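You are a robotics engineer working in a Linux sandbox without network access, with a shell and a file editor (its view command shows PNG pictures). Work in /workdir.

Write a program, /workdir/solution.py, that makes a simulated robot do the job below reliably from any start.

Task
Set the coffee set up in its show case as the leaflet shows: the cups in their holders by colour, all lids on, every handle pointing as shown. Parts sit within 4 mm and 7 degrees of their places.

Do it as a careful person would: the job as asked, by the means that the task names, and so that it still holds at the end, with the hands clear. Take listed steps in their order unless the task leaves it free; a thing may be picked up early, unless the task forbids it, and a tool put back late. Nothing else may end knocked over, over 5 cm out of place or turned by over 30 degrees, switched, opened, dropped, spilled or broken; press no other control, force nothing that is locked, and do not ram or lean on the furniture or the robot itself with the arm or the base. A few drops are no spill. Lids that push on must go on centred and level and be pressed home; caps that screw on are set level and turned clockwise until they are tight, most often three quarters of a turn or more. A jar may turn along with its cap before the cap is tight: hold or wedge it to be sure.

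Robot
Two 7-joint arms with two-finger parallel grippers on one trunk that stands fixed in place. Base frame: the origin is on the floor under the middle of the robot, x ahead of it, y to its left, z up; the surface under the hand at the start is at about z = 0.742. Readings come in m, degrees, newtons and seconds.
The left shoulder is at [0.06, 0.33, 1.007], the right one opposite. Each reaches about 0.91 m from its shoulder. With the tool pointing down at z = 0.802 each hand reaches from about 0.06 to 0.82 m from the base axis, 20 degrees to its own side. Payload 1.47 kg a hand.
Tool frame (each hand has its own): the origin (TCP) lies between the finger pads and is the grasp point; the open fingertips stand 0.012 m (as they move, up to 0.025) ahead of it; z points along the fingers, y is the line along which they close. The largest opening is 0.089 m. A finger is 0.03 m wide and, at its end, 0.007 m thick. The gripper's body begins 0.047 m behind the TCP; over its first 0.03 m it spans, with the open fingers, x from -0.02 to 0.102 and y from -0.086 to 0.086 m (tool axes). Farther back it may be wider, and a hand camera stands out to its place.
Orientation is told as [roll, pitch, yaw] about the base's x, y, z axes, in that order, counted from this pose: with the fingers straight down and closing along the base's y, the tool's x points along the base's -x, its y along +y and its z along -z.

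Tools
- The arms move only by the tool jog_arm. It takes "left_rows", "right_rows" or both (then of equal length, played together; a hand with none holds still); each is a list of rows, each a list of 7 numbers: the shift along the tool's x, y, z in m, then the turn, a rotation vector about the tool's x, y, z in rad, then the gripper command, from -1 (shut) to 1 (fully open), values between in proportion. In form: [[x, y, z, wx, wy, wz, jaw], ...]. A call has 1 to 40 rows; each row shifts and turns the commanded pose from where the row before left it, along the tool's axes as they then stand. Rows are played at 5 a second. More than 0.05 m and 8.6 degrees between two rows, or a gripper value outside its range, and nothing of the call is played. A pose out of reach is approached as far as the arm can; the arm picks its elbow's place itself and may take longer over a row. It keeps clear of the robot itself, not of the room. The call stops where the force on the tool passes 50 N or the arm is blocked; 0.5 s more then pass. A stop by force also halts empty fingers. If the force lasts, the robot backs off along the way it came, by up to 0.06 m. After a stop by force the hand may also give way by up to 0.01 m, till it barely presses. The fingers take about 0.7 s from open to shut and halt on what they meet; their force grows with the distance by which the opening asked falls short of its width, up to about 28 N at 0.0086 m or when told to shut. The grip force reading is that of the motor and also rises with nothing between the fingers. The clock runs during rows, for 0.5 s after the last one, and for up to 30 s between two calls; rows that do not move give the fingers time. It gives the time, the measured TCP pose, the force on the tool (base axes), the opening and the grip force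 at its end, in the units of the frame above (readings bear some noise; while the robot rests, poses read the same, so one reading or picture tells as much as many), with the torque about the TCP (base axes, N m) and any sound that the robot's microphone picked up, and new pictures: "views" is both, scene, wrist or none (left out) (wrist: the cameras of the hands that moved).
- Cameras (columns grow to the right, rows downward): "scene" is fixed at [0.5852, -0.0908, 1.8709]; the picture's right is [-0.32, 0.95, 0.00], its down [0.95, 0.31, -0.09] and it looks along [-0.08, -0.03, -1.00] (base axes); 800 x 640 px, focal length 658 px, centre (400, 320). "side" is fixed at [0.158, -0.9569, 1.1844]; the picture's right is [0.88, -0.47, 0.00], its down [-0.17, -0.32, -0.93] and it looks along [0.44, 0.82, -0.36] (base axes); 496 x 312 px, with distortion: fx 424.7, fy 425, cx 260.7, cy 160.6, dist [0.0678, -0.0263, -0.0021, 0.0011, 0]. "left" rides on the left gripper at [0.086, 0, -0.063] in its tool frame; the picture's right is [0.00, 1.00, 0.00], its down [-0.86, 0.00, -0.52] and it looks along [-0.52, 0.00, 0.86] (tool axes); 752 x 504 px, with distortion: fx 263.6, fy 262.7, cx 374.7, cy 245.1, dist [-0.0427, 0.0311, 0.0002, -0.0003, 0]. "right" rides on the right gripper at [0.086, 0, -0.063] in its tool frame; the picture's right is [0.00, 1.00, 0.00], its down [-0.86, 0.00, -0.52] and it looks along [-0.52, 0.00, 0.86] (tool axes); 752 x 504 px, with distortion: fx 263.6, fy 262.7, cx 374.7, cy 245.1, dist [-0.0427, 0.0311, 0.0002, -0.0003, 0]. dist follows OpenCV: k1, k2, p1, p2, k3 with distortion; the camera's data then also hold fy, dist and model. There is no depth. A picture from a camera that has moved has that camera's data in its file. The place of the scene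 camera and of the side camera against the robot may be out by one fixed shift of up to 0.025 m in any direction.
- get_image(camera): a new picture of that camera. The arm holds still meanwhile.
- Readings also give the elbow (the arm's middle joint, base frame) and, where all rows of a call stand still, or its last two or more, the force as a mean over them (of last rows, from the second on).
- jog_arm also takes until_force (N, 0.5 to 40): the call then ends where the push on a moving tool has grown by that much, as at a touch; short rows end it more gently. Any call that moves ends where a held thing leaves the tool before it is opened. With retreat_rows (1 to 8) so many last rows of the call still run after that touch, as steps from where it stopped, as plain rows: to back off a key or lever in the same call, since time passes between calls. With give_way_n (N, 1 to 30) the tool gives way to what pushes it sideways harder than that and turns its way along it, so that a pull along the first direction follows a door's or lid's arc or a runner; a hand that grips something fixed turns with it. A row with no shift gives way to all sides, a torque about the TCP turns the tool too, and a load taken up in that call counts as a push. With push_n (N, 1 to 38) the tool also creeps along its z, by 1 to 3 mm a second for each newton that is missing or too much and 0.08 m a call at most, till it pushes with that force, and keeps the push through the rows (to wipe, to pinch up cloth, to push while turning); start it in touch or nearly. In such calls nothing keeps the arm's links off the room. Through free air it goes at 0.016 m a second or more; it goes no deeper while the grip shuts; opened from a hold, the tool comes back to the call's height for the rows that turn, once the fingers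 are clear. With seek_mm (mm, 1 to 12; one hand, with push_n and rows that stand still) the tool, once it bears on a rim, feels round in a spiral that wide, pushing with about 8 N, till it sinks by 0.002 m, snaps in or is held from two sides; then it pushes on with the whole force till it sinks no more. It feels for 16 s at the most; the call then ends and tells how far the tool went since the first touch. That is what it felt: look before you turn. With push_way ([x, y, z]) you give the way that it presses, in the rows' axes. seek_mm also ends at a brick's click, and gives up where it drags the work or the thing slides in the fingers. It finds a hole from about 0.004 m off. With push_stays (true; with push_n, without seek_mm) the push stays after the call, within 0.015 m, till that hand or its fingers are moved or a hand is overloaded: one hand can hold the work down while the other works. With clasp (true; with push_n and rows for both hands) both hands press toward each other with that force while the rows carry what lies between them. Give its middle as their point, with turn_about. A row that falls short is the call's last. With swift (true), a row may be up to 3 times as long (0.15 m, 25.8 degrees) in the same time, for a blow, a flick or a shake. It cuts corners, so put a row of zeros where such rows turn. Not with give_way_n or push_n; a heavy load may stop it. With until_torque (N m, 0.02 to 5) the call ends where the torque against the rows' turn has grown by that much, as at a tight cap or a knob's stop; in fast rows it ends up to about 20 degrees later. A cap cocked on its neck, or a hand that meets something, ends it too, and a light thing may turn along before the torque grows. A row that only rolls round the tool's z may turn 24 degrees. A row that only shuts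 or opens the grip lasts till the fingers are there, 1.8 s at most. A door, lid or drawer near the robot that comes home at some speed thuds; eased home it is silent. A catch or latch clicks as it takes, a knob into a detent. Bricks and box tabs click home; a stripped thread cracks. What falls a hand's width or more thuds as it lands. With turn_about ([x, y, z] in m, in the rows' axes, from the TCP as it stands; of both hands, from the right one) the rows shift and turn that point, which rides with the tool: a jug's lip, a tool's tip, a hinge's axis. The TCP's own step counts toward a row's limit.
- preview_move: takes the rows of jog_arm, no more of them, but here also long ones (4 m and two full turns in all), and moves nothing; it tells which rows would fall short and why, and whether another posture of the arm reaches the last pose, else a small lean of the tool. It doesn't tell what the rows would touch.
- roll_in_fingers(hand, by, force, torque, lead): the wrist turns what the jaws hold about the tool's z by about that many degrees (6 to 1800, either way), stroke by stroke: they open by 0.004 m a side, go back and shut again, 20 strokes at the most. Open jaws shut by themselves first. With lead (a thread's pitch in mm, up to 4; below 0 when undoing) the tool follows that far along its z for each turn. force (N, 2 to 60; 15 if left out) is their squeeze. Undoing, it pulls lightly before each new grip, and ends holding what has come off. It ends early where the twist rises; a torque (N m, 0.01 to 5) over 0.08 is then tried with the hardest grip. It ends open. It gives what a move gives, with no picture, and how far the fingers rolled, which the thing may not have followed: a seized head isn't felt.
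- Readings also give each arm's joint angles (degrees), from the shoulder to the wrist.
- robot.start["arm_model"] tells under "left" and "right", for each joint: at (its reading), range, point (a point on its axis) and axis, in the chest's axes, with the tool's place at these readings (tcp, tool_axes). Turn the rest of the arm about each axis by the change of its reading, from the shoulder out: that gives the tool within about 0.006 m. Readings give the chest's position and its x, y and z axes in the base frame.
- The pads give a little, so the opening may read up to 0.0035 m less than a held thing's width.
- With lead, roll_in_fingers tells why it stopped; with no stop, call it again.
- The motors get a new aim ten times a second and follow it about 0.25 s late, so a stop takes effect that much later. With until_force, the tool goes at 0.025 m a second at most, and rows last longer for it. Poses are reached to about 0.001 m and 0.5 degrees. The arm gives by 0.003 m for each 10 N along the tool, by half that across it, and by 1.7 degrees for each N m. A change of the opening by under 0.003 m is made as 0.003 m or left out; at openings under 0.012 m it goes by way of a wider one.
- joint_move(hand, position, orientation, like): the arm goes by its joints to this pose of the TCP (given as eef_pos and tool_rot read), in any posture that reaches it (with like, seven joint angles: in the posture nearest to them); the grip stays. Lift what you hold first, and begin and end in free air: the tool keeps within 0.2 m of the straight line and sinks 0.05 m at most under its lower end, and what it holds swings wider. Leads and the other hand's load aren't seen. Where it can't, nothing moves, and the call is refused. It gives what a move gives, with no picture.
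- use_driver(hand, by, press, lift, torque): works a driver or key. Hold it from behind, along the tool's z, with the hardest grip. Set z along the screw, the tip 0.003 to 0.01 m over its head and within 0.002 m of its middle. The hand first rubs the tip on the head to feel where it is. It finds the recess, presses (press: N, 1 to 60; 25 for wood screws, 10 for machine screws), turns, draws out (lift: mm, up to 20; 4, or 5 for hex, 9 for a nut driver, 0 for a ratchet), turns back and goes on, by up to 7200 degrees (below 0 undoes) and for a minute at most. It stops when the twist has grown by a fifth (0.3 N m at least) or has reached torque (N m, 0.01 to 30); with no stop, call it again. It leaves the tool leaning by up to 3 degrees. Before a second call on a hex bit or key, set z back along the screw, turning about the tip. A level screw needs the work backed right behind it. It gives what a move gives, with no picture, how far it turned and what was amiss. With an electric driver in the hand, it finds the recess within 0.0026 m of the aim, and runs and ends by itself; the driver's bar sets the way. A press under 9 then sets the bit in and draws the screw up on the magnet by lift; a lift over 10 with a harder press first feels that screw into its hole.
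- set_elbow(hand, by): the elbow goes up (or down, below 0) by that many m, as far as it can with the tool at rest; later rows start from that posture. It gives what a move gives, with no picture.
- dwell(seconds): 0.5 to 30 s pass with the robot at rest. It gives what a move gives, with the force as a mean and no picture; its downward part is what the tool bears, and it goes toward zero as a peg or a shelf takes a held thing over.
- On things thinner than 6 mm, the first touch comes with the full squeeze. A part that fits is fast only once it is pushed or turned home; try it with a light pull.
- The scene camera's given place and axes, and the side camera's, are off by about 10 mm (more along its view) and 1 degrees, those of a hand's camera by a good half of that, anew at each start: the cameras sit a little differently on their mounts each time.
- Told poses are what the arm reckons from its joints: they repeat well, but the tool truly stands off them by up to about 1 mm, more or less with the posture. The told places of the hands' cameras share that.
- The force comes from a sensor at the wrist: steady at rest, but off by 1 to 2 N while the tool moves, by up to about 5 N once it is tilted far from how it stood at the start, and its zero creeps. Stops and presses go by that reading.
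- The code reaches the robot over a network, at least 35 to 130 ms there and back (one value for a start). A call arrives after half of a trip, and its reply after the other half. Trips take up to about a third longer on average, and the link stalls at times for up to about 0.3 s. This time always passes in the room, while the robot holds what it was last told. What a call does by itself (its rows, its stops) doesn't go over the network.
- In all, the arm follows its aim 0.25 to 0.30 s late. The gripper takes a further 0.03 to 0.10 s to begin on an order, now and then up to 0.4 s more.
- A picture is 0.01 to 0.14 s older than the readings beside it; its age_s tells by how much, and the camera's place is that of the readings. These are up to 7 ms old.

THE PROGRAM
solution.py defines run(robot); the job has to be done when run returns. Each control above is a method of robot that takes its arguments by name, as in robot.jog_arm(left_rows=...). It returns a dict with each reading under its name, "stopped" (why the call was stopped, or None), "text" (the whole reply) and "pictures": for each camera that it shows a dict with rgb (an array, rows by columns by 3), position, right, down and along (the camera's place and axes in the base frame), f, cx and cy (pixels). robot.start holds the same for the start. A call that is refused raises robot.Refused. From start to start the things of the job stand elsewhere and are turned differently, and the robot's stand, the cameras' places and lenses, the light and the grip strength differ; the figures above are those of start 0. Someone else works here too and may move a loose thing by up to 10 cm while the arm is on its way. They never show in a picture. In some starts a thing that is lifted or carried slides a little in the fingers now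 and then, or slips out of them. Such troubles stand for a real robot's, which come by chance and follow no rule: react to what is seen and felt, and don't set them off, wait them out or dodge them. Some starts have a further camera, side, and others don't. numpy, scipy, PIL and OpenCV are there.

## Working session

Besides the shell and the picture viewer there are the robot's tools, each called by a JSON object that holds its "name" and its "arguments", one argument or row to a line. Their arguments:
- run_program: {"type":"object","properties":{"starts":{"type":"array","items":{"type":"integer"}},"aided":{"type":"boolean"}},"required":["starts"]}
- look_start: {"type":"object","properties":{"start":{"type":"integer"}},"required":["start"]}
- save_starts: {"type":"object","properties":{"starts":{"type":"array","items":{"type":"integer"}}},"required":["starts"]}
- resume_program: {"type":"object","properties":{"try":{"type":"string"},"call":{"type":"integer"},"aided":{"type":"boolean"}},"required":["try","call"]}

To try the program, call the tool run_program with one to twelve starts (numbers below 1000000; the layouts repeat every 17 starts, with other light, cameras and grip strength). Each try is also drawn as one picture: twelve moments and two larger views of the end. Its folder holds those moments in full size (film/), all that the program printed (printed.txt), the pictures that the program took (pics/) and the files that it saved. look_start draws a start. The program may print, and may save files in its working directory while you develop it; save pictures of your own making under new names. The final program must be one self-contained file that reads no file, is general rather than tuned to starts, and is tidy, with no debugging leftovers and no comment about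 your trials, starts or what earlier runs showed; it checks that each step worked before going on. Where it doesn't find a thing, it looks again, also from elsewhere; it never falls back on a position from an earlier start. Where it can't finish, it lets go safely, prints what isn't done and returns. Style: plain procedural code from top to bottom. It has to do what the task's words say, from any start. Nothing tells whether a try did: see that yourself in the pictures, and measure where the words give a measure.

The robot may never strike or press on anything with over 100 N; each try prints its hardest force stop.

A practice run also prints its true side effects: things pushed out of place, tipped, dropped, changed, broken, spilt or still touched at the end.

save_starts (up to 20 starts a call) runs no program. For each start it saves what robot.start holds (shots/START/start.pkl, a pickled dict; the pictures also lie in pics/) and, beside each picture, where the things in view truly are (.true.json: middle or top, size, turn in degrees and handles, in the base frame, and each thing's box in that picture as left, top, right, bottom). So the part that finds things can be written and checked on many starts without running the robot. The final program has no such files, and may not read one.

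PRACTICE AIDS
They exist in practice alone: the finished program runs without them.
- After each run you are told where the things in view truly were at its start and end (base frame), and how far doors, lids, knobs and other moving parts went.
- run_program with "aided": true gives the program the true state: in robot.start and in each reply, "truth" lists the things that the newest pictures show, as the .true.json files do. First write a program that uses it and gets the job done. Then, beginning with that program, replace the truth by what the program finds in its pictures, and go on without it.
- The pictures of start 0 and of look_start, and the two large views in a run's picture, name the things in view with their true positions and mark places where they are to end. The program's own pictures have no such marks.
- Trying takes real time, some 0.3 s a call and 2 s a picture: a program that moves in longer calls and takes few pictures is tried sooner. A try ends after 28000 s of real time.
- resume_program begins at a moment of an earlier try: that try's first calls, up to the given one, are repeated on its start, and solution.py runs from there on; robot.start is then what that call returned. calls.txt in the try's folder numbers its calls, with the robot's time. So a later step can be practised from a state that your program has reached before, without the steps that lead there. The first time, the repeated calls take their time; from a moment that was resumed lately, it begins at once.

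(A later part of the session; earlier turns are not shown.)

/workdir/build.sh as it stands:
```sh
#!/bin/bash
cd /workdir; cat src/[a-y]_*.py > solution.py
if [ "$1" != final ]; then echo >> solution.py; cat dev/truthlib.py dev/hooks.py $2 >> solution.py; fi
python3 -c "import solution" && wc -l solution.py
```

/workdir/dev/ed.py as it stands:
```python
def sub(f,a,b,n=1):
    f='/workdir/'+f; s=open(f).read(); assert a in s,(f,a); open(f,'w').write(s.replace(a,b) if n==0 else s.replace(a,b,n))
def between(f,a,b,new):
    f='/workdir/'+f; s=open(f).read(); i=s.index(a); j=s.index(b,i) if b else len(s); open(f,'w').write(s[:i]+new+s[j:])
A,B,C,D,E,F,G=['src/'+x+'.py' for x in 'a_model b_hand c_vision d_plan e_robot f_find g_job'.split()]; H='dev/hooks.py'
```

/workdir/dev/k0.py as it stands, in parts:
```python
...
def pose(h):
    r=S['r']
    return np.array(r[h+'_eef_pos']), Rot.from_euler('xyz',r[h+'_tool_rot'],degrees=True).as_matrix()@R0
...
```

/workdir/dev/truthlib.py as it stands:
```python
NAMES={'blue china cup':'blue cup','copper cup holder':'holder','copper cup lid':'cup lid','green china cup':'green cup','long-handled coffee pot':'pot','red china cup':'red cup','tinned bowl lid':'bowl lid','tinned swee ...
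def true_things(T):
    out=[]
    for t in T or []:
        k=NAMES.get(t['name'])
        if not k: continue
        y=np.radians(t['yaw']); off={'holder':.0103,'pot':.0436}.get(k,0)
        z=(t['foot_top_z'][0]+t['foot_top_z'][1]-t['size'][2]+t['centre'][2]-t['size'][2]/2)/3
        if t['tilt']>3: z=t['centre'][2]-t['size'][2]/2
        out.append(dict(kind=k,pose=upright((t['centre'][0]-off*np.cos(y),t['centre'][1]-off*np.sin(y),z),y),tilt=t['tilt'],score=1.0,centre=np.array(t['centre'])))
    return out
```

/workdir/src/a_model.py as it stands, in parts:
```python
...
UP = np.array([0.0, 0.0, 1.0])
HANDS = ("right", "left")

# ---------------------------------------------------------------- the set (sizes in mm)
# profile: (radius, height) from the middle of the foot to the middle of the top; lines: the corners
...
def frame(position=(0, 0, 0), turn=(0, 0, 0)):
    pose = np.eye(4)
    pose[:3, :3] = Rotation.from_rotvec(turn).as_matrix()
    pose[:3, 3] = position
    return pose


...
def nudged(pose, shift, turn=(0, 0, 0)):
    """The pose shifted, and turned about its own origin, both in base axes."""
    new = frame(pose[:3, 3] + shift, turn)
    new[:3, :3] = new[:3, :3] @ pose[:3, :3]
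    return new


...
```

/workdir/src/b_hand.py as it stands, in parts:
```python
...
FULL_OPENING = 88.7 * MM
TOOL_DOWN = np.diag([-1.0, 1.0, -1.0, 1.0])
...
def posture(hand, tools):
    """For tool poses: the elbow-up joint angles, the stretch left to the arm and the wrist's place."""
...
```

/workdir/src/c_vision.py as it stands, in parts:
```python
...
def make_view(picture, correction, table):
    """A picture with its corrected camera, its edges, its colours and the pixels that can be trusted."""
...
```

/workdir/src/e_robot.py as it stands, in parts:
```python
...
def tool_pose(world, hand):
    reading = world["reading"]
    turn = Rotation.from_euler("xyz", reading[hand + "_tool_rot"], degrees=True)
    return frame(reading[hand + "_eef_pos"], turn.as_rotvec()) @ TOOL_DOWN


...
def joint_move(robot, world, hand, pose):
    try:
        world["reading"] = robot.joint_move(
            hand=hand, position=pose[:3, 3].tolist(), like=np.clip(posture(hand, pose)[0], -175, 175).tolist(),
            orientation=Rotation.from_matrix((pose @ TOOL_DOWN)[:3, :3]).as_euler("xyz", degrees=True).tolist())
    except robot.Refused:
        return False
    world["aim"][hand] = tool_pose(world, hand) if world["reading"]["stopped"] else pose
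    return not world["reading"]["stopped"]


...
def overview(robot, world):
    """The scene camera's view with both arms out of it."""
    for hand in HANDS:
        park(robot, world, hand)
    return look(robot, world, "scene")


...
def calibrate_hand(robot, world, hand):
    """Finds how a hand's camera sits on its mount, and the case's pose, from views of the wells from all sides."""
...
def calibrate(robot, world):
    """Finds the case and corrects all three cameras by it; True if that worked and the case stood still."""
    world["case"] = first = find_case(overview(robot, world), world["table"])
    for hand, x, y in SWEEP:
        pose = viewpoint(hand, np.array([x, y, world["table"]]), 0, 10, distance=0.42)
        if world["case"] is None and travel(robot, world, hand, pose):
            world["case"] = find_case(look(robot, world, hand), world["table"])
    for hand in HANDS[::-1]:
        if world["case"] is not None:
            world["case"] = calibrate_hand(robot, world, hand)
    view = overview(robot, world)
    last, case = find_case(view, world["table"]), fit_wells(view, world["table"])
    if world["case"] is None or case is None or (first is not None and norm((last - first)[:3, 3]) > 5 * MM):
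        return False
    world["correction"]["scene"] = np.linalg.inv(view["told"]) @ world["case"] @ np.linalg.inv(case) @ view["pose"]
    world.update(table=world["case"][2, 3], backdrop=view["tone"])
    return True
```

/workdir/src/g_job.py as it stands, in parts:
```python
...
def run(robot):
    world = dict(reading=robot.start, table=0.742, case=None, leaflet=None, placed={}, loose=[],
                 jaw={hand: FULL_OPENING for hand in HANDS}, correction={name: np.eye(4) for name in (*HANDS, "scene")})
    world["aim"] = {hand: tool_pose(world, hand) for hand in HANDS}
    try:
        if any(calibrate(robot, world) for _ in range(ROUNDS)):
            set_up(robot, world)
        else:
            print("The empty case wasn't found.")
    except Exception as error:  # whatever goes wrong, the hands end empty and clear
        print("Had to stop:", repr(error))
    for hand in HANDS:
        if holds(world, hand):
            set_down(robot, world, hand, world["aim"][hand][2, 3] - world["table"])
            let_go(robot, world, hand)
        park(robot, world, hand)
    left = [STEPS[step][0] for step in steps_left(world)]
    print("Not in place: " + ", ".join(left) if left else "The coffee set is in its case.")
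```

View /workdir/v/end19.png

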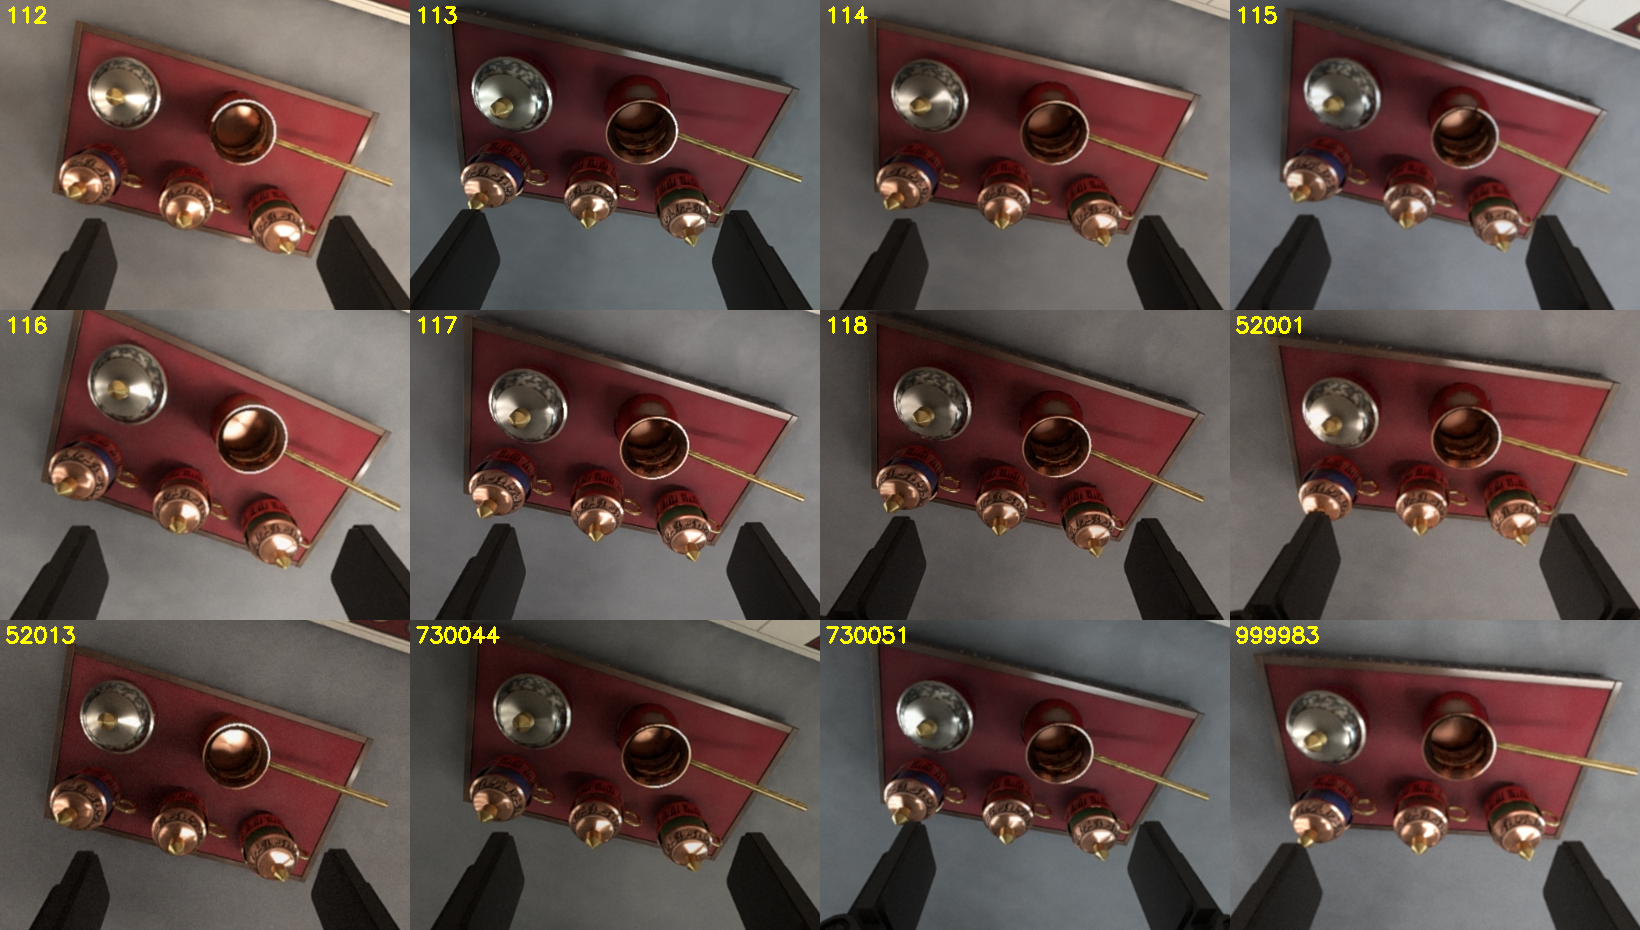

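View /workdir/v/s107.png

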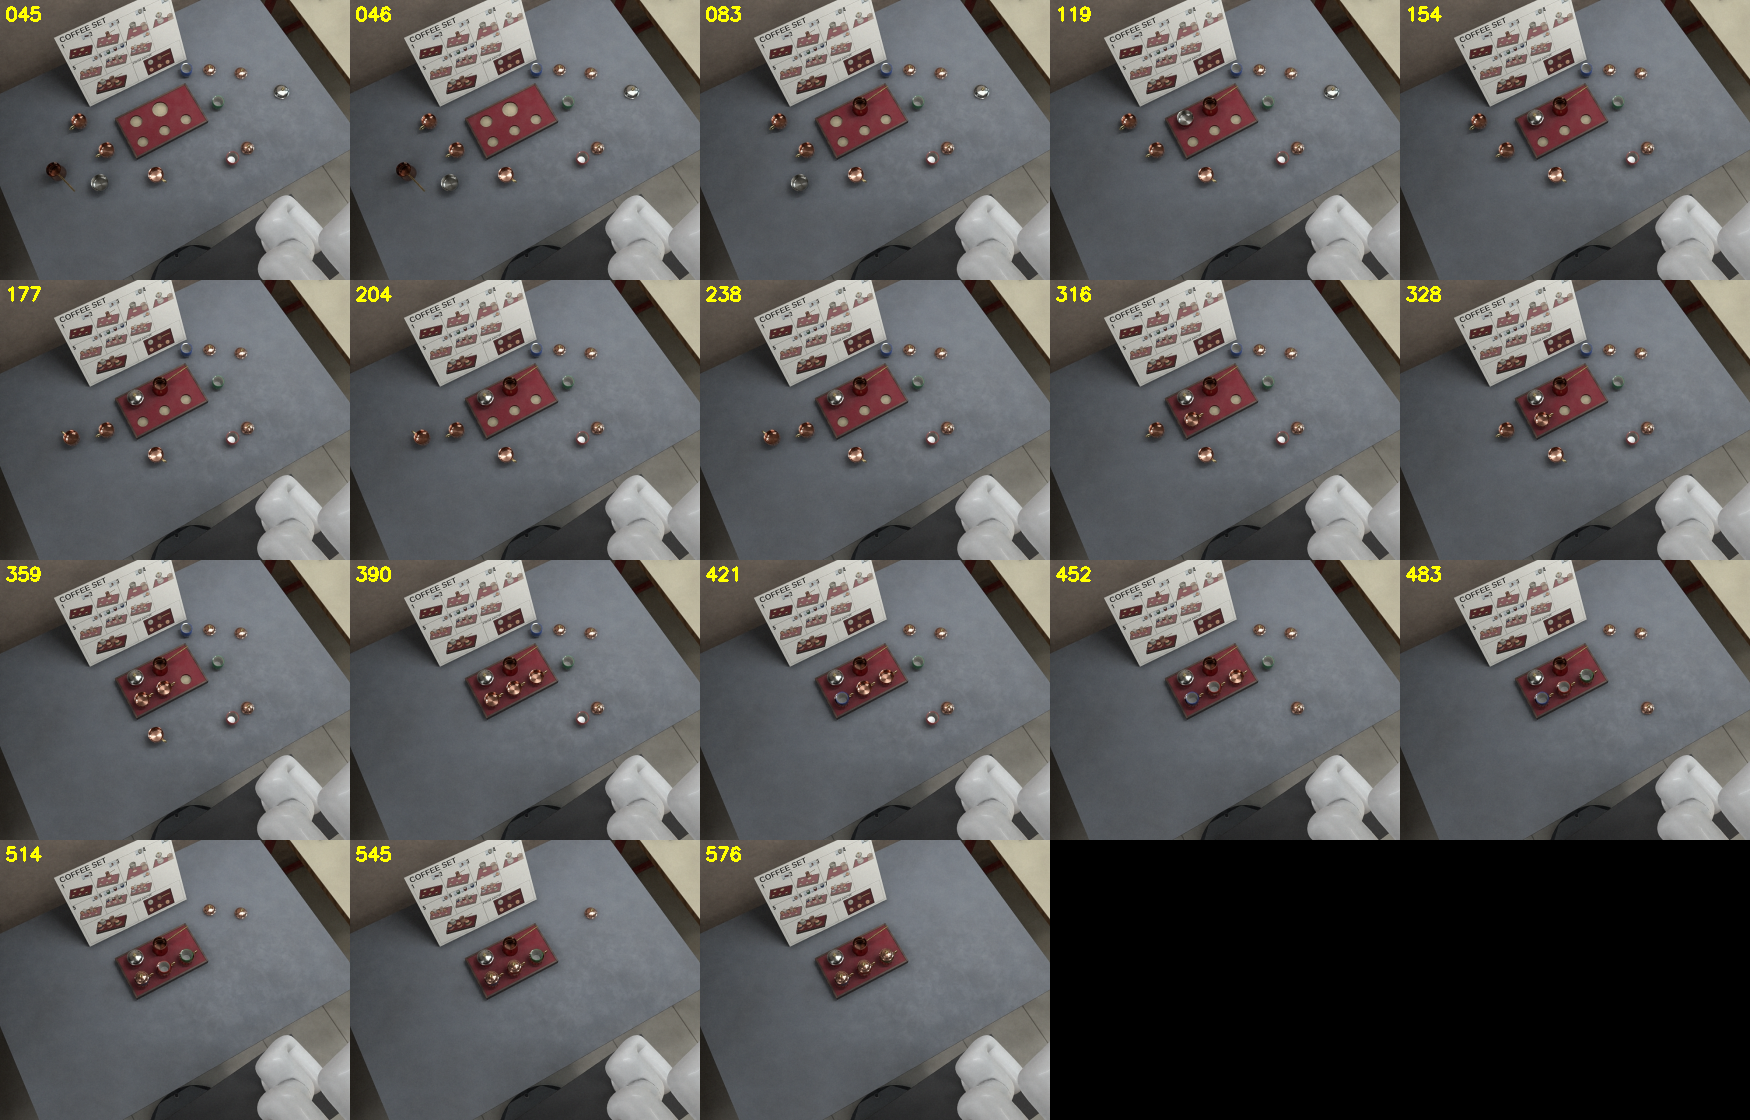

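```bash
cd /workdir && ls runs/017_start107/pics/*.png | sed 's/.*\///' | awk -F_ '$1>=177 && $1<=330' | tr '\n' ' '; python3 - <<'EOF'
import glob,cv2,numpy as np
fs=[f for f in sorted(glob.glob('/workdir/runs/017_start107/pics/*.png')) if 177<int(f.split('/')[-1][:3])<328 and 'scene' not in f]
ims=[]
for f in fs:
    im=cv2.resize(cv2.imread(f)[60:440,120:630],(255,190),interpolation=cv2.INTER_AREA); cv2.putText(im,f.split('/')[-1][:5],(5,20),0,0.6,(0,255,255),2); ims.append(im)
ims+=[0*ims[0]]*(-len(ims)%7)
cv2.imwrite('/workdir/v/s107b.png',np.vstack([np.hstack(ims[i:i+7]) for i in range(0,len(ims),7)]))
EOF
cp solution.py dev/solution_22of22.py; ./build.sh
```

```text
177_scene.png 180_left.png 185_left.png 191_left.png 195_left.png 204_scene.png 208_left.png 211_left.png 215_left.png 219_left.png 226_left.png 229_left.png 238_scene.png 242_left.png 245_left.png 248_left.png 253_left.png 259_left.png 262_left.png 271_left.png 275_left.png 280_left.png 286_left.png 289_left.png 308_left.png 316_scene.png 319_right.png 322_right.png 325_right.png 328_scene.png 1625 solution.py
```

View /workdir/v/s107b.png

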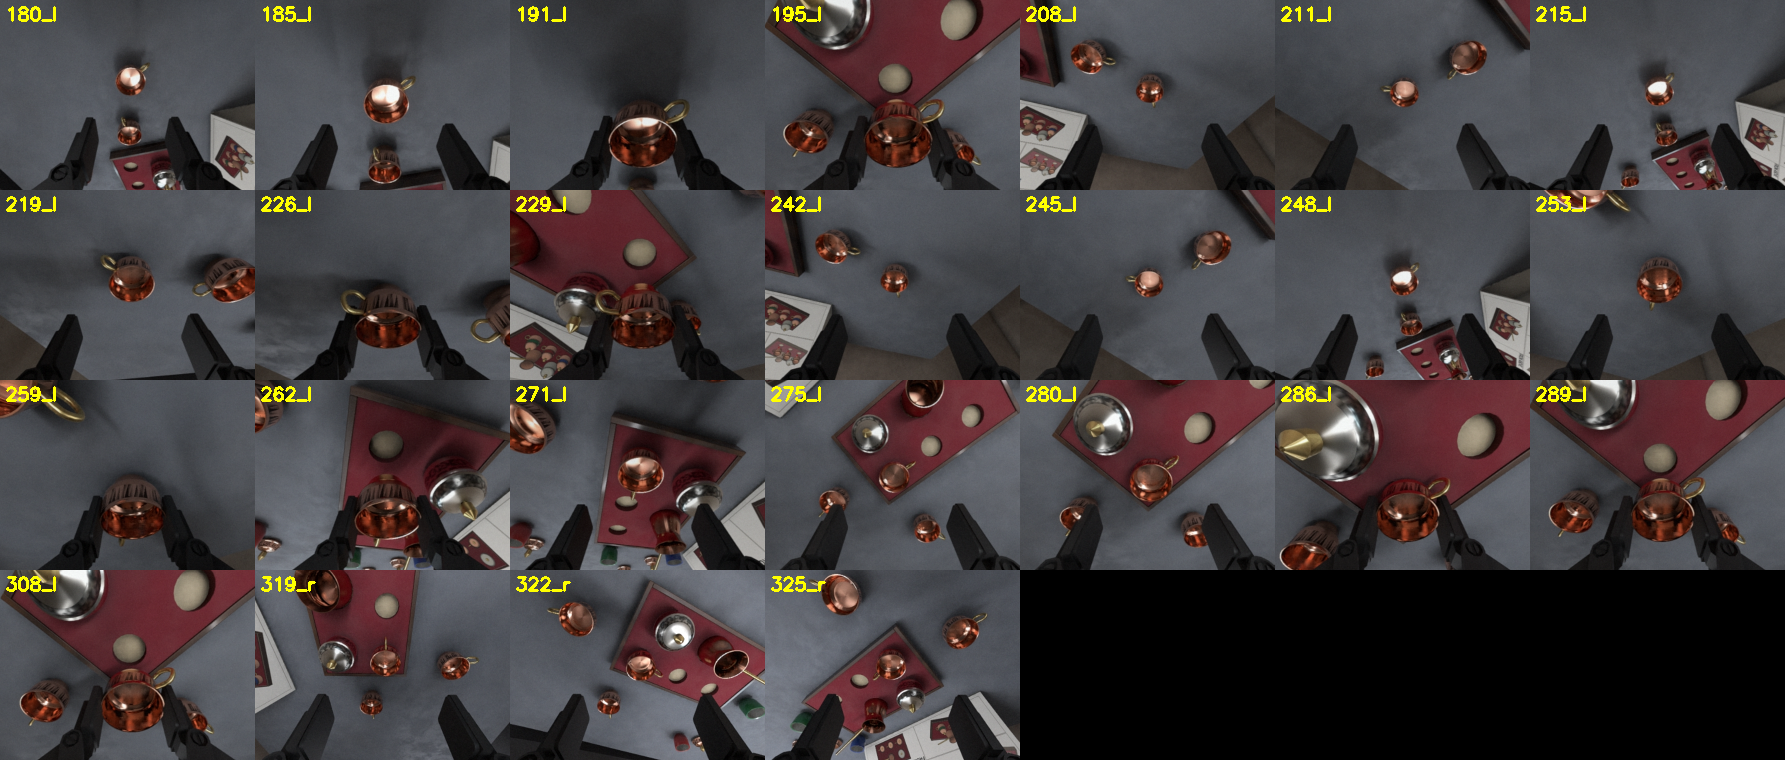

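{"name": "run_program", "arguments": {
  "starts": [107,52001,116],
  "aided": true
}}

```text
start 107: the program ran to its end; ended at 774 s after 475 calls; force stops 0; side effects: none; picture: runs/021_start107/film.png
truly, at the start (base frame, m): copper cup holder middle [0.464, -0.098, 0.762], turned -159.0 degrees; blue china cup middle [0.761, -0.413, 0.76], turned -153.0 degrees; copper cup lid middle [0.383, -0.431, 0.76], turned -102.0 degrees; copper cup holder middle [0.646, 0.016, 0.762], turned 91.0 degrees; red china cup middle [0.378, -0.356, 0.76], turned -13.0 degrees; copper cup lid middle [0.643, -0.59, 0.76], turned 164.0 degrees; copper cup holder middle [0.794, 0.045, 0.762], turned 102.0 degrees; green china cup middle [0.584, -0.437, 0.76], turned 144.0 degrees; copper cup lid middle [0.721, -0.495, 0.76], turned -60.0 degrees; tinned sweet bowl middle [0.554, 0.084, 0.763], turned 62.0 degrees; tinned bowl lid middle [0.494, -0.674, 0.76], turned -159.0 degrees; long-handled coffee pot middle [0.632, 0.183, 0.786], turned -166.0 degrees; velvet-lined show case middle [0.642, -0.224, 0.753], turned -94.0 degrees
truly, at the end (base frame, m): copper cup holder middle [0.593, -0.31, 0.774], turned -93.0 degrees; blue china cup middle [0.607, -0.12, 0.786], turned -113.0 degrees; copper cup lid middle [0.608, -0.119, 0.82], turned -62.0 degrees; copper cup holder middle [0.6, -0.221, 0.774], turned -94.0 degrees; red china cup middle [0.601, -0.21, 0.786], turned -2.0 degrees; copper cup lid middle [0.594, -0.299, 0.82], turned -171.0 degrees; copper cup holder middle [0.606, -0.13, 0.774], turned -94.0 degrees; green china cup middle [0.593, -0.298, 0.786], turned 155.0 degrees; copper cup lid middle [0.602, -0.21, 0.82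], turned -34.0 degrees; tinned sweet bowl middle [0.687, -0.142, 0.775], turned 39.0 degrees; tinned bowl lid middle [0.687, -0.141, 0.812], turned -104.0 degrees; long-handled coffee pot middle [0.678, -0.286, 0.798], turned -94.0 degrees
s1 #74 refit #74 take bowl False s0.65 moved [0. 0. 0.] [0. 0. 0.] err[78.2 37.7 -2. ] y0.0 tilt 0.0/0
s1 #74 take False 0.0888
s1 #77 survey moved [('bowl', 86)]
s3 #158 survey moved [('holder', 126)]
s3 #174 refit #174 see_grip holder True s0.68 moved [ 2.1 -1.7  5.2] [0. 0. 0.] err[ 0.1 -0.3  3. ] y-0.2 tilt 0.1/0
s3 #188 home False [-0.1  0.   3. ] tilt 2.7 yaw 0.4
s3 #188 home False [-0.1  0.   3. ] tilt 2.7 yaw 0.4
s3 #201 place not seen
s3 #209 survey extra [] missed [('holder', 0, array([ 606.7, -119.7,  752. ]))]
s3 #209 survey weak [] 8 of 9
s3 #218 hunt holder [ 607.5 -118.   768. ] ('s0.74', 'err[-2.  -0.8 -2.3] y0.1 tilt 0.0/0')
The coffee set is in its case. END 0.8/0/y0 0.8/0 1.3/0 1.6/0/y0 0.4/0/y0 1.5/0/y1 1.3/0 1.1/0 3.3/0 2.5/0 1.6/0 2.0/0 real 568

start 52001: the program ran to its end; ended at 690 s after 430 calls; force stops 0; side effects: none; picture: runs/021_start52001/film.png
truly, at the start (base frame, m): copper cup holder middle [0.527, -0.041, 0.755], turned -137.0 degrees; blue china cup middle [0.729, -0.519, 0.753], turned -1.0 degrees; copper cup lid middle [0.448, -0.478, 0.753], turned 97.0 degrees; copper cup holder middle [0.662, -0.081, 0.755], turned -173.0 degrees; red china cup middle [0.539, -0.511, 0.753], turned -85.0 degrees; copper cup lid middle [0.619, -0.625, 0.753], turned 60.0 degrees; copper cup holder middle [0.813, -0.072, 0.755], turned 99.0 degrees; green china cup middle [0.615, -0.541, 0.753], turned -162.0 degrees; copper cup lid middle [0.743, -0.665, 0.753],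 turned -75.0 degrees; tinned sweet bowl middle [0.629, 0.113, 0.756], turned 166.0 degrees; tinned bowl lid middle [0.38, -0.651, 0.753], turned 4.0 degrees; long-handled coffee pot middle [0.77, 0.099, 0.778], turned -32.0 degrees; velvet-lined show case middle [0.666, -0.314, 0.745], turned -95.0 degrees
truly, at the end (base frame, m): copper cup holder middle [0.633, -0.221, 0.767], turned -96.0 degrees; blue china cup middle [0.633, -0.211, 0.779], turned 24.0 degrees; copper cup lid middle [0.633, -0.211, 0.813], turned 136.0 degrees; copper cup holder middle [0.624, -0.311, 0.767], turned -95.0 degrees; red china cup middle [0.625, -0.3, 0.779], turned -60.0 degrees; copper cup lid middle [0.625, -0.3, 0.813], turned 85.0 degrees; copper cup holder middle [0.615, -0.4, 0.767], turned -95.0 degrees; green china cup middle [0.617, -0.39, 0.779], turned -152.0 degrees; copper cup lid middle [0.616, -0.39, 0.813], turned -50.0 degrees; tinned sweet bowl middle [0.713, -0.234, 0.768], turned 132.0 degrees; tinned bowl lid middle [0.713, -0.233, 0.805], turned 59.0 degrees; long-handled coffee pot middle [0.7, -0.376, 0.79], turned -95.0 degrees
s4 #179 survey moved [('holder', 193)]
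The coffee set is in its case. END 0.8/0/y0 1.2/0 0.4/0 1.2/0/y-1 0.4/0/y0 1.3/0/y0 0.3/0 0.4/0 0.3/0 0.3/0 0.4/0 1.2/0 real 503

start 116: the program ran to its end; ended at 711 s after 449 calls; force stops 0; side effects: none; picture: runs/021_start116/film.png
truly, at the start (base frame, m): copper cup holder middle [0.592, 0.155, 0.757], turned 78.0 degrees; blue china cup middle [0.877, -0.338, 0.755], turned 159.0 degrees; copper cup lid middle [0.493, -0.375, 0.755], turned -114.0 degrees; copper cup holder middle [0.671, 0.132, 0.757], turned 88.0 degrees; red china cup middle [0.592, -0.269, 0.755], turned 5.0 degrees; copper cup lid middle [0.588, -0.405, 0.755], turned -90.0 degrees; copper cup holder middle [0.773, 0.128, 0.757], turned 11.0 degrees; green china cup middle [0.714, -0.278, 0.755], turned -114.0 degrees; copper cup lid middle [0.688, -0.362, 0.755], turned -162.0 degrees; tinned sweet bowl middle [0.533, 0.011, 0.758], turned 52.0 degrees; tinned bowl lid middle [0.626, -0.522, 0.755], turned -114.0 degrees; long-handled coffee pot middle [0.495, 0.254, 0.78], turned -179.0 degrees; velvet-lined show case middle [0.678, -0.074, 0.748], turned -90.0 degrees
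truly, at the end (base frame, m): copper cup holder middle [0.635, 0.015, 0.769], turned -90.0 degrees; blue china cup middle [0.635, 0.025, 0.781], turned 101.0 degrees; copper cup lid middle [0.637, -0.065, 0.815], turned -95.0 degrees; copper cup holder middle [0.638, -0.166, 0.769], turned -89.0 degrees; red china cup middle [0.636, -0.065, 0.781], turned 20.0 degrees; copper cup lid middle [0.638, -0.155, 0.815], turned -59.0 degrees; copper cup holder middle [0.636, -0.074, 0.769], turned -89.0 degrees; green china cup middle [0.637, -0.155, 0.781], turned -99.0 degrees; copper cup lid middle [0.635, 0.026, 0.815], turned -131.0 degrees; tinned sweet bowl middle [0.718, 0.011, 0.77], turned 51.0 degrees; tinned bowl lid middle [0.717, 0.011, 0.807], turned -74.0 degrees; long-handled coffee pot middle [0.72, -0.133, 0.792], turned -89.0 degrees
s5 #202 STOP glide in row 19 (left hand): the held thing left the tool; the com
s5 #208 survey moved [('holder', 193)]
s10 #373 STOP glide in row 10 (right hand): the held thing left the tool; the co
s10 #378 survey moved [('cup lid', 98)]
The coffee set is in its case. END 1.3/0/y1 0.2/0 1.0/0 1.2/0/y0 0.4/0/y1 2.5/0/y1 1.4/0 1.0/0 1.4/0 1.0/0 1.4/0 2.2/0 real 506
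```

```bash
cd /workdir && ./build.sh final && cmp solution.py dev/solution_22of22.py && echo restored
```

```text
1508 solution.py
restored
```

```bash
cd /workdir && grep -h "^cal" runs/021_start*/trace.txt; echo; for f in runs/0{0,1}*/trace.txt 016*/trace.txt; do [ -f $f ] && echo $f $(grep -h "^cal" $f | sed 's/cal //'); done | tail -40; echo; sed -n 1,75p runs/021_start107/trace.txt | cut -c1-190
```

```text
cal left err[-0.7  0.2  1.3] y-0.2 tilt 0.0/0 [-4.4 -1.3 -3.3]
cal right err[-2.  -0.1 -2.1] y-0.0 tilt 0.0/0 [-4.9 -0.8  2.2]
cal left err[ 1.4  0.8 -0.4] y0.6 tilt 0.0/0 [8.  0.8 6.7]
cal right err[-0.  -0.4 -0.1] y-0.2 tilt 0.0/0 [-6.4  1.7 10.5]
cal left err[-1.6 -0.6  0.2] y-0.3 tilt 0.0/0 [-0.7  5.1  4.8]
cal right err[-0.2  1.8 -1.6] y0.1 tilt 0.0/0 [-4.1  2.9 -0.8]

runs/008_start0/trace.txt left err[ 0.2 -1.4 -0.3] y-0.0 tilt 0.0/0 [ 0.7 -4. 6.7] right err[-0.1 -0.4 -0.7] y-0.1 tilt 0.0/0 [-0.9 -2.2 5.1]
runs/008_start11/trace.txt left err[-0.1 0. 0.4] y-0.5 tilt 0.0/0 [ 0.7 4.9 -12.6] right err[ 0.1 0.1 -0.9] y-1.0 tilt 0.0/0 [4.7 4.2 0.2]
runs/008_start13/trace.txt left err[-0.8 -0.1 -0.3] y0.3 tilt 0.0/0 [-0.8 7.6 11. ] right err[-0.8 1.5 0.4] y-0.4 tilt 0.0/0 [-3.5 3.9 8.5]
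runs/008_start9/trace.txt left err[-1.1 0.6 -0.3] y0.2 tilt 0.0/0 [ -1.4 -3.6 -10.1] right err[0.1 0.7 0.2] y-0.2 tilt 0.0/0 [-1.5 3.4 -6.5]
runs/009_start1/trace.txt left err[-0.9 -0.3 -0.2] y-0.3 tilt 0.0/0 [0.2 7.6 9.5] right err[ 0.1 -0.5 0.2] y-1.3 tilt 0.0/0 [-4.4 0.4 -5.4]
runs/009_start11/trace.txt left err[-0. 0.1 0.3] y-0.5 tilt 0.0/0 [ 0.8 4.9 -12.4] right err[ 0.1 0.1 -1. ] y-1.2 tilt 0.0/0 [4.7 4.6 0.4]
runs/009_start13/trace.txt left err[-1. -0. 0.4] y0.2 tilt 0.0/0 [-0.5 8.1 10.6] right err[-0.9 1.4 0.5] y-0.0 tilt 0.0/0 [-3.9 3.8 8.4]
runs/009_start9/trace.txt left err[-1. 0.6 -0.5] y0.2 tilt 0.0/0 [-1.2 -3.5 -9.8] right err[-0.1 0.7 1. ] y-0.2 tilt 0.0/0 [-1.2 4. -7.2]
runs/010_start2/trace.txt left err[ 0.5 0.7 -0.1] y0.1 tilt 0.0/0 [-3.1 4.6 4.7] right err[ 0.4 0.6 -0.3] y-0.3 tilt 0.0/0 [-0.2 -1. 5.7]
runs/010_start3/trace.txt left err[-0.3 0.7 0.3] y0.5 tilt 0.0/0 [ 0.1 2.9 -9.5] right err[-0.1 0.8 -0.8] y-0.5 tilt 0.0/0 [-1.3 -1.6 5.5]
runs/010_start4/trace.txt left err[-0.5 1.3 0.2] y-0.2 tilt 0.0/0 [-5.3 3. -4.9] right err[-0.5 0.4 -0.4] y0.0 tilt 0.0/0 [-0. -9.1 -0.6]
runs/012_start5/trace.txt left err[-0.6 1. -0.1] y0.0 tilt 0.0/0 [-3.3 0.7 10.4] right err[ 0.2 0.6 -1. ] y-0.3 tilt 0.0/0 [-2.5 -1.4 -3.9]
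runs/013_start6/trace.txt left err[0.4 0.7 1. ] y0.1 tilt 0.0/0 [2. 4. 0.8] right err[-0.2 1.6 -1.8] y-0.7 tilt 0.0/0 [-2.6 0.1 1.1]
runs/013_start7/trace.txt left err[0.5 0.4 0.6] y0.0 tilt 0.0/0 [ 6.5 -2.9 -8.8] right err[ 0.4 0.3 -0.5] y-0.7 tilt 0.0/0 [-2.5 2.2 8. ]
runs/014_start6/trace.txt left err[0.3 0.8 1.1] y0.1 tilt 0.0/0 [1.8 4.1 0.5] right err[-0.4 1.4 -1.2] y-0.2 tilt 0.0/0 [-3.2 -0.2 0.4]
runs/014_start8/trace.txt left err[ 0. -0.3 0.2] y0.6 tilt 0.0/0 [ 4.1 0.9 -6.7] right err[ 0.3 0.8 -0. ] y-0.5 tilt 0.0/0 [ 4.2 4.3 -1.9]
runs/015_start12/trace.txt left err[ 0. 0.7 -0.3] y-0.2 tilt 0.0/0 [0.2 1.6 5.2] right err[-0. 0.2 -0.3] y-0.4 tilt 0.0/0 [-8.4 0.8 10. ]
runs/015_start15/trace.txt left err[-0.2 0.2 0.7] y-0.4 tilt 0.0/0 [ 3.5 -3.7 13.7] right err[-0.1 -0.5 1. ] y-1.1 tilt 0.0/0 [8.4 0.1 6.1]
runs/015_start16/trace.txt left err[-0.1 0.2 0.6] y0.4 tilt 0.0/0 [-1.7 -0.7 -1. ] right err[-0.3 0.4 -0.3] y-0.1 tilt 0.0/0 [-0.7 -2.9 -3.5]
runs/016_start12/trace.txt left err[ 0.1 0.6 -0.4] y-0.1 tilt 0.0/0 [0.3 1.7 5.3] right err[ 0.3 0.4 -0.4] y-0.6 tilt 0.0/0 [-8.4 0.9 10.3]
runs/016_start15/trace.txt left err[-0.1 0. 0.5] y-0.5 tilt 0.0/0 [ 3.9 -3.5 13.9] right err[-0.1 -0.6 0.7] y-1.1 tilt 0.0/0 [8.1 0.4 6.4]
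runs/016_start16/trace.txt left err[-0.1 0. 0.4] y0.4 tilt 0.0/0 [-2. -0.6 -0.9] right err[-0.3 0.4 -0.4] y-0.1 tilt 0.0/0 [-0.8 -2.8 -3.4]

cal left err[-0.7  0.2  1.3] y-0.2 tilt 0.0/0 [-4.4 -1.3 -3.3]
cal right err[-2.  -0.1 -2.1] y-0.0 tilt 0.0/0 [-4.9 -0.8  2.2]
STEP 0 pot #36 t 55.6 real 31
  odd []
  plan pot [673.4 193.3] s0.81 err[-0.9 -0.2 -2.1] y0.2 tilt 0.0/0 right cost 2.7 final lean 24>24 j7 -6>-125 slack 13 57
  plan pot [673.6 192.1] s0.86 err[-0.7 -1.5 -2.1] y-0.4 tilt 0.0/0 right cost 1.6 final lean 24>24 j7 -5>-125 slack 14 57
  refit #44 take pot True s0.87 moved [-0.1  0.5  0. ] [0.  0.  0.1] err[-0.8 -1.  -2.1] y-0.3 tilt 0.0/0
  refit #50 take pot True s0.72 moved [-0.1  0.2  0. ] [0. 0. 0.] err[-0.8 -0.8 -2.1] y-0.3 tilt 0.0/0
  take True 0.0521
  refit #53 see_grip pot True s0.72 moved [ 0.  0. -0.] [0. 0. 0.] err[-1.3 -0.7 -1.3] y0.0 tilt 0.1/1
   touch #56 [ 0.2 -0.9  1. ] [-0.3, -0.5, 0.1] [0.03, 0.02, -0.01]
  seat True 1
  refit #65 check_on pot True s0.72 moved [-0.1 -1.3  0.1] [0.  0.  0.7] err[-2.  -0.9 -2. ] y0.6 tilt 0.0/0
  home True [-0.1 -1.3  0.1] tilt 0.0 yaw 0.7
STEP 1 bowl #65 t 101.9 real 67
  odd [[ 689.7 -202.4  768. ]
 [ -70.5 -425.6  768. ]
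 [  31.9 -218.1  768. ]]
  plan bowl [553.9  85.2] s0.58 err[-0.1  1.2 -2. ] y0.0 tilt 0.0/0 right cost 0.0 final lean 0>0 j7 -35>-39 slack 79 70
  plan bowl [554.2  82.7] s0.65 err[ 0.2 -1.3 -2. ] y0.0 tilt 0.0/0 right cost -1.0 final lean 0>0 j7 -125>-129 slack 80 70
  refit #74 take bowl False s0.65 moved [0. 0. 0.] [0. 0. 0.] err[78.2 37.7 -2. ] y0.0 tilt 0.0/0
  take False 0.0888
  survey moved [('bowl', 86)]
  odd [[ 459.9   85.2  768. ]
 [ 689.7 -202.4  768. ]]
  plan bowl [476.4  45.8] s0.62 err[ 0.4  0.8 -2. ] y0.0 tilt 0.0/0 right cost 0.0 final lean 0>0 j7 -33>-39 slack 163 70
  plan bowl [476.5  43.4] s0.63 err[ 0.5 -1.6 -2. ] y0.0 tilt 0.0/0 right cost -1.0 final lean 0>0 j7 -33>-39 slack 165 70
  refit #84 take bowl True s0.70 moved [-1.4  0.5  0. ] [0. 0. 0.] err[-0.9 -1.1 -2. ] y0.0 tilt 0.0/0
  refit #90 take bowl True s0.65 moved [-0.1 -0.   0.1] [0. 0. 0.] err[-0.5 -1.  -1.9] y0.0 tilt 0.0/0
  take True 0.0578
  refit #93 see_grip bowl True s0.60 moved [0. 0. 0.] [0. 0. 0.] err[-0.6 -0.9 -2.3] y0.0 tilt 0.2/0
   touch #96 [-0.4  0.   0. ] [0.2, -0.2, 0.3] [0.02, -0.01, 0.01]
  seat True 1
  refit #105 check_on bowl True s0.75 moved [-0.1 -0.5  0. ] [0. 0. 0.] err[-0.5 -1.2 -2. ] y0.0 tilt 0.0/0
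  home True [-0.1 -0.5  0. ] tilt 0.0 yaw 0.0
STEP 2 bowl lid #105 t 167.9 real 114
  odd [[ 684.1 -195.1  768. ]
 [ 683.  -102.3  768. ]]
  plan bowl lid [ 493.2 -674.5] s0.72 err[-0.8 -0.5 -2. ] y0.0 tilt 0.0/0 right cost 0.0 final lean 0>0 j7 -38>-39 slack 171 66
  plan bowl lid [ 491.4 -672.9] s0.78 err[-2.6  1.1 -2. ] y0.0 tilt 0.0/0 right cost -1.0 final lean 0>0 j7 -38>-39 slack 173 66
  refit #114 take bowl lid True s0.78 moved [ 0.3 -0.1  0. ] [0. 0. 0.] err[-2.3  1.  -2. ] y0.0 tilt 0.0/0
  refit #120 take bowl lid True s0.81 moved [0.2 0.3 0. ] [0. 0. 0.] err[-2.2  0.9 -1.9] y0.0 tilt 0.0/0
  take True 0.0119
  refit #123 see_grip bowl lid True s0.75 moved [0.7 0.3 1.1] [0. 0. 0.] err[-1.  -0.3 -1.3] y0.0 tilt 0.1/0
  refit #123 see_place bowl True s0.78 moved [0.2 0.4 0. ] [0. 0. 0.] err[-0.3 -0.8 -2. ] y0.0 tilt 0.0/0
   touch #126 [0.  0.1 0.7] [0.1, 0.0, 0.3] [0.03, -0.03, 0.0]
  seat True 1
  refit #135 check_on bowl lid True s0.79 moved [-0.5  0.4  0.1] [0. 0. 0.] err[-1.8 -0.4 -1.9] y0.0 tilt 0.0/0
  home True [-0.5  0.4  0.1] tilt 0.0 yaw 0.0
STEP 3 holder #135 t 215.0 real 146
  odd [[ 682.7 -194.2  768. ]
 [ 683.9 -100.9  768. ]
 [ -75.4 -425.4  768. ]
 [ -99.1 -385.6  768. ]
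 [  26.3 -214.   768. ]]
  plan holder [795.1  34.4] s0.74 err[-1.  -0.5 -2. ] y1.1 tilt 0.0/0 left cost 5.5 RELAY [530.   15.3] tilt 0 lean 24>24 j7 -16>128 slack 27 120
  plan holder [795.5  35. ] s0.78 err[-0.6  0.  -2. ] y1.1 tilt 0.0/0 left cost 3.8 RELAY [690.  125.3] tilt 0 lean 24>24 j7 -16>-112 slack 27 50
  refit #144 take holder True s0.77 moved [-0.6  0.   0. ] [ 0.   0.  -0.4] err[-1.2  0.  -2. ] y0.6 tilt 0.0/0
  refit #150 take holder True s0.59 moved [ 0.7 -0.4 -0. ] [0. 0. 0.] err[-1.   0.2 -2.3] y-0.4 tilt 0.0/0
  take True 0.0521
  survey moved [('holder', 126)]
  odd [[ 682.7 -194.2  768. ]
 [ 671.9  167.4  768. ]
 [ 683.9 -100.9  768. ]]
  plan holder [688.5 123.9] s0.75 err[-1.2 -0.6 -2. ] y0.3 tilt 0.0/0 left cost 0.6 final lean 6>6 j7 95>-10 slack 63 41
  plan holder [688.7 123.2] s0.70 err[-1.  -1.3 -2. ] y-0.8 tilt 0.0/0 left cost -0.4 final lean 6>6 j7 94>-10 slack 63 41
  refit #165 take holder True s0.75 moved [ 0.3 -0.6  0. ] [ 0.   0.  -0.3] err[-0.8 -1.8 -2. ] y-1.1 tilt 0.0/0
  refit #171 take holder True s0.56 moved [ 0.2 -0.7  0. ] [0. 0. 0.] err[-0.7 -2.8 -2.3] y-1.1 tilt 0.0/0
  take True 0.0525
  refit #174 see_grip holder True s0.68 moved [ 2.1 -1.7  5.2] [0. 0. 0.] err[ 0.1 -0.3  3. ] y-0.2 tilt 0.1/0
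   touch #177 [ 0.8 -1.  11.4] [1.3, -1.2, -0.1] [0.04, -0.03, 0.04]
   touch #179 [-0.4  0.9  5.2] [0.2, -0.4, 1.3] [0.07, 0.01, 0.03]
  seat True 2
  refit #188 check_on holder True s0.75 moved [-0.1  0.   3. ] [-0.2 -2.7  0.2] err[0.  0.2 1. ] y0.2 tilt 2.7/0
  home False [-0.1  0.   3. ] tilt 2.7 yaw 0.4
```

```bash
cd /workdir && for d in runs/017_* runs/019_*; do echo -n "${d#*start}: "; ls $d/pics/*.png | sed 's/.*\///' | sort -n | awk -F'[_.]' 'NR>4{ if($2=="scene"){ if(n) printf "%s%d ", h, n; n=0; h=""} else {n++; c=substr($2,1,1); if(index(h,c)==0) h=h c} } END{print ""}'; done; grep -n '"correction"\|"aim"\] =' src/*.py dev/hooks.py | cut -c1-150
```

```text
102: lr10 l3 r6 r6 r6 l6 l6 r6 r6 r6 r6 r6 r6 r6 
103: lr10 r6 r6 r6 l3 l6 r6 r6 r6 r6 r6 l6 r6 r6 
104: lr10 l6 r6 r3 r8 l6 l6 r6 r6 l6 r6 r3 r6 r6 r6 
105: lr10 r6 r6 r6 r6 r6 r6 r6 r6 r6 r6 r6 r6 
106: lr10 r6 r6 r6 r6 r6 r6 r6 r6 r6 r6 r6 r6 
107: lr10 r6 r6 r6 l3 l4 l6 l12 r3 r6 r6 r6 r6 r6 r6 r6 r6 
108: lr10 l6 r6 r3 r6 l6 l3 l6 r6 r6 r6 r6 r3 l6 r6 r6 
109: lr10 r6 r6 r6 r6 l6 r6 r2 r6 r6 r6 r6 r6 r6 
110: lr10 r6 l6 r6 l6 l3 l6 l3 r6 r6 r6 r6 r3 r6 r6 r6 
111: lr10 r6 r6 r6 l6 r6 r6 r6 r6 r6 r6 r6 r6 
112: lr10 l6 l6 r6 l2 l6 l6 r6 r6 r6 r6 r6 r6 r6 
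113: lr10 r6 r6 r6 r6 r6 r6 r6 r6 r6 r6 r6 r3 r6 
114: lr10 l5 r6 r6 r6 l6 r3 r6 r6 r6 r6 r6 r3 r6 r6 r6 
115: lr10 l3 r6 r6 r6 l2 r6 r6 l3 r6 r6 r6 r6 r6 r6 r6 
116: lr10 r5 l6 r6 r6 l6 l6 l6 r6 r6 r6 r6 r6 r6 
117: lr10 l3 r6 r6 r6 r3 r6 l3 r6 r6 r6 r6 r6 r6 r6 r6 
118: lr10 l3 r2 lr8 r6 r6 l6 r6 r6 r6 r6 r6 r6 r6 r6 
52001: lr10 r5 l3 lr8 r6 r6 r6 r3 r6 r6 r6 r6 r6 r6 r6 r6 
52013: lr10 l6 l6 r6 l6 l6 r3 r8 r6 r6 r6 r6 r6 r6 
730044: lr10 l3 r6 r6 r6 l2 l3 l8 r6 r6 r6 r6 r6 r6 r6 r6 
730051: lr10 r6 r6 r6 r12 r6 r6 r6 r6 r6 r3 r6 r6 r3 r6 
999983: lr10 r6 r6 r6 l6 r6 r6 r6 r6 r6 r6 r6 r3 r6 
src/e_robot.py:97:    view = make_view(picture, world["correction"][camera], world["table"])
src/e_robot.py:159:    world["correction"][hand] = frame(result.x[:3], result.x[3:6])
src/e_robot.py:177:    world["correction"]["scene"] = np.linalg.inv(view["told"]) @ world["case"] @ np.linalg.inv(case) @ view["pose"]
src/g_job.py:215:    world["aim"] = {hand: tool_pose(world, hand) for hand in HANDS}
```

```bash
cd /workdir && cat > dev/seg.py <<'EOF'
import glob,cv2,numpy as np,sys
ims=[]
for a in sys.argv[2:]:
    d,k=a.split(':'); fs=sorted(glob.glob(f'/workdir/runs/{d}/pics/*.png'),key=lambda f:int(f.split('/')[-1].split('_')[0]))[4:]
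    segs=[[]]
    for f in fs:
        if 'scene' in f:
            if segs[-1]: segs.append([])
        else: segs[-1].append(f)
    for f in segs[int(k)]:
        im=cv2.resize(cv2.imread(f)[60:440,120:630],(225,168),interpolation=cv2.INTER_AREA); cv2.putText(im,d[9:]+' '+f.split('/')[-1][:5],(5,16),0,0.5,(0,255,255),1); ims.append(im)
    ims+=[0*ims[0]]*(-len(ims)%8)
cv2.imwrite(sys.argv[1],np.vstack([np.hstack(ims[i:i+8]) for i in range(0,len(ims),8)]))
EOF
python3 dev/seg.py v/seg.png 019_start730051:4 019_start52001:3 019_start730044:7 019_start52013:7
cat > /tmp/e.py <<'EOF'
exec(open('dev/ed.py').read())
sub(E,'''    return frame(reading[hand + "_eef_pos"], turn.as_rotvec()) @ TOOL_DOWN''',
'''    return frame(world["offset"][hand] + reading[hand + "_eef_pos"], turn.as_rotvec()) @ TOOL_DOWN''')
sub(E,'''            hand=hand, position=pose[:3, 3].tolist(), like=np.clip(posture(hand, pose)[0], -175, 175).tolist(),
            orientation=Rotation.from_matrix((pose @ TOOL_DOWN)[:3, :3]).as_euler("xyz", degrees=True).tolist())
''','''            hand=hand, position=(pose[:3, 3] - world["offset"][hand]).tolist(),
            orientation=Rotation.from_matrix((pose @ TOOL_DOWN)[:3, :3]).as_euler("xyz", degrees=True).tolist(),
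            like=np.clip(posture(hand, pose)[0], -175, 175).tolist())
''')
sub(E,'''    view = make_view(picture, world["correction"][camera], world["table"])
''','''    picture = dict(picture, position=world["offset"][camera] + picture["position"])
    view = make_view(picture, world["correction"][camera], world["table"])
''')
between(E,'''    for hand in HANDS[::-1]:
        if world["case"] is not None:''','''    view = overview(robot, world)
    last, case''','''    cases = {}
    for hand in HANDS[::-1]:
        if world["case"] is not None:
            world["case"] = cases[hand] = calibrate_hand(robot, world, hand)
''')
sub(E,'''    world.update(table=world["case"][2, 3], backdrop''','''    apart = (cases["right"] - cases["left"])[:3, 3]  # the arms' reckonings differ a little; the right one's is kept
    world["offset"]["left"], world["aim"]["left"] = apart, nudged(world["aim"]["left"], apart)
    world.update(table=world["case"][2, 3], backdrop''')
sub(E,'''"""Finds the case and corrects all three cameras by it; True''','''"""Finds the case and makes all cameras and both arms agree on it; True''')
sub(A,'''HANDS = ("right", "left")
''','''HANDS = ("right", "left")
CAMERAS = (*HANDS, "scene")
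''')
sub(G,'''                 jaw={hand: FULL_OPENING for hand in HANDS}, correction={name: np.eye(4) for name in (*HANDS, "scene")})
''','''                 jaw={hand: FULL_OPENING for hand in HANDS},
                 correction={name: np.eye(4) for name in CAMERAS}, offset={name: np.zeros(3) for name in CAMERAS})
''')
EOF
python3 /tmp/e.py; sed -n '/^def calibrate(/,$p' src/e_robot.py; ./build.sh; awk 'length>120{print FILENAME": "FNR}' src/*.py
```

```text
def calibrate(robot, world):
    """Finds the case and makes all cameras and both arms agree on it; True if that worked and the case stood still."""
    world["case"] = first = find_case(overview(robot, world), world["table"])
    for hand, x, y in SWEEP:
        pose = viewpoint(hand, np.array([x, y, world["table"]]), 0, 10, distance=0.42)
        if world["case"] is None and travel(robot, world, hand, pose):
            world["case"] = find_case(look(robot, world, hand), world["table"])
    cases = {}
    for hand in HANDS[::-1]:
        if world["case"] is not None:
            world["case"] = cases[hand] = calibrate_hand(robot, world, hand)
    view = overview(robot, world)
    last, case = find_case(view, world["table"]), fit_wells(view, world["table"])
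    if world["case"] is None or case is None or (first is not None and norm((last - first)[:3, 3]) > 5 * MM):
        return False
    world["correction"]["scene"] = np.linalg.inv(view["told"]) @ world["case"] @ np.linalg.inv(case) @ view["pose"]
    apart = (cases["right"] - cases["left"])[:3, 3]  # the arms' reckonings differ a little; the right one's is kept
    world["offset"]["left"], world["aim"]["left"] = apart, nudged(world["aim"]["left"], apart)
    world.update(table=world["case"][2, 3], backdrop=view["tone"])
    return True
1632 solution.py
```

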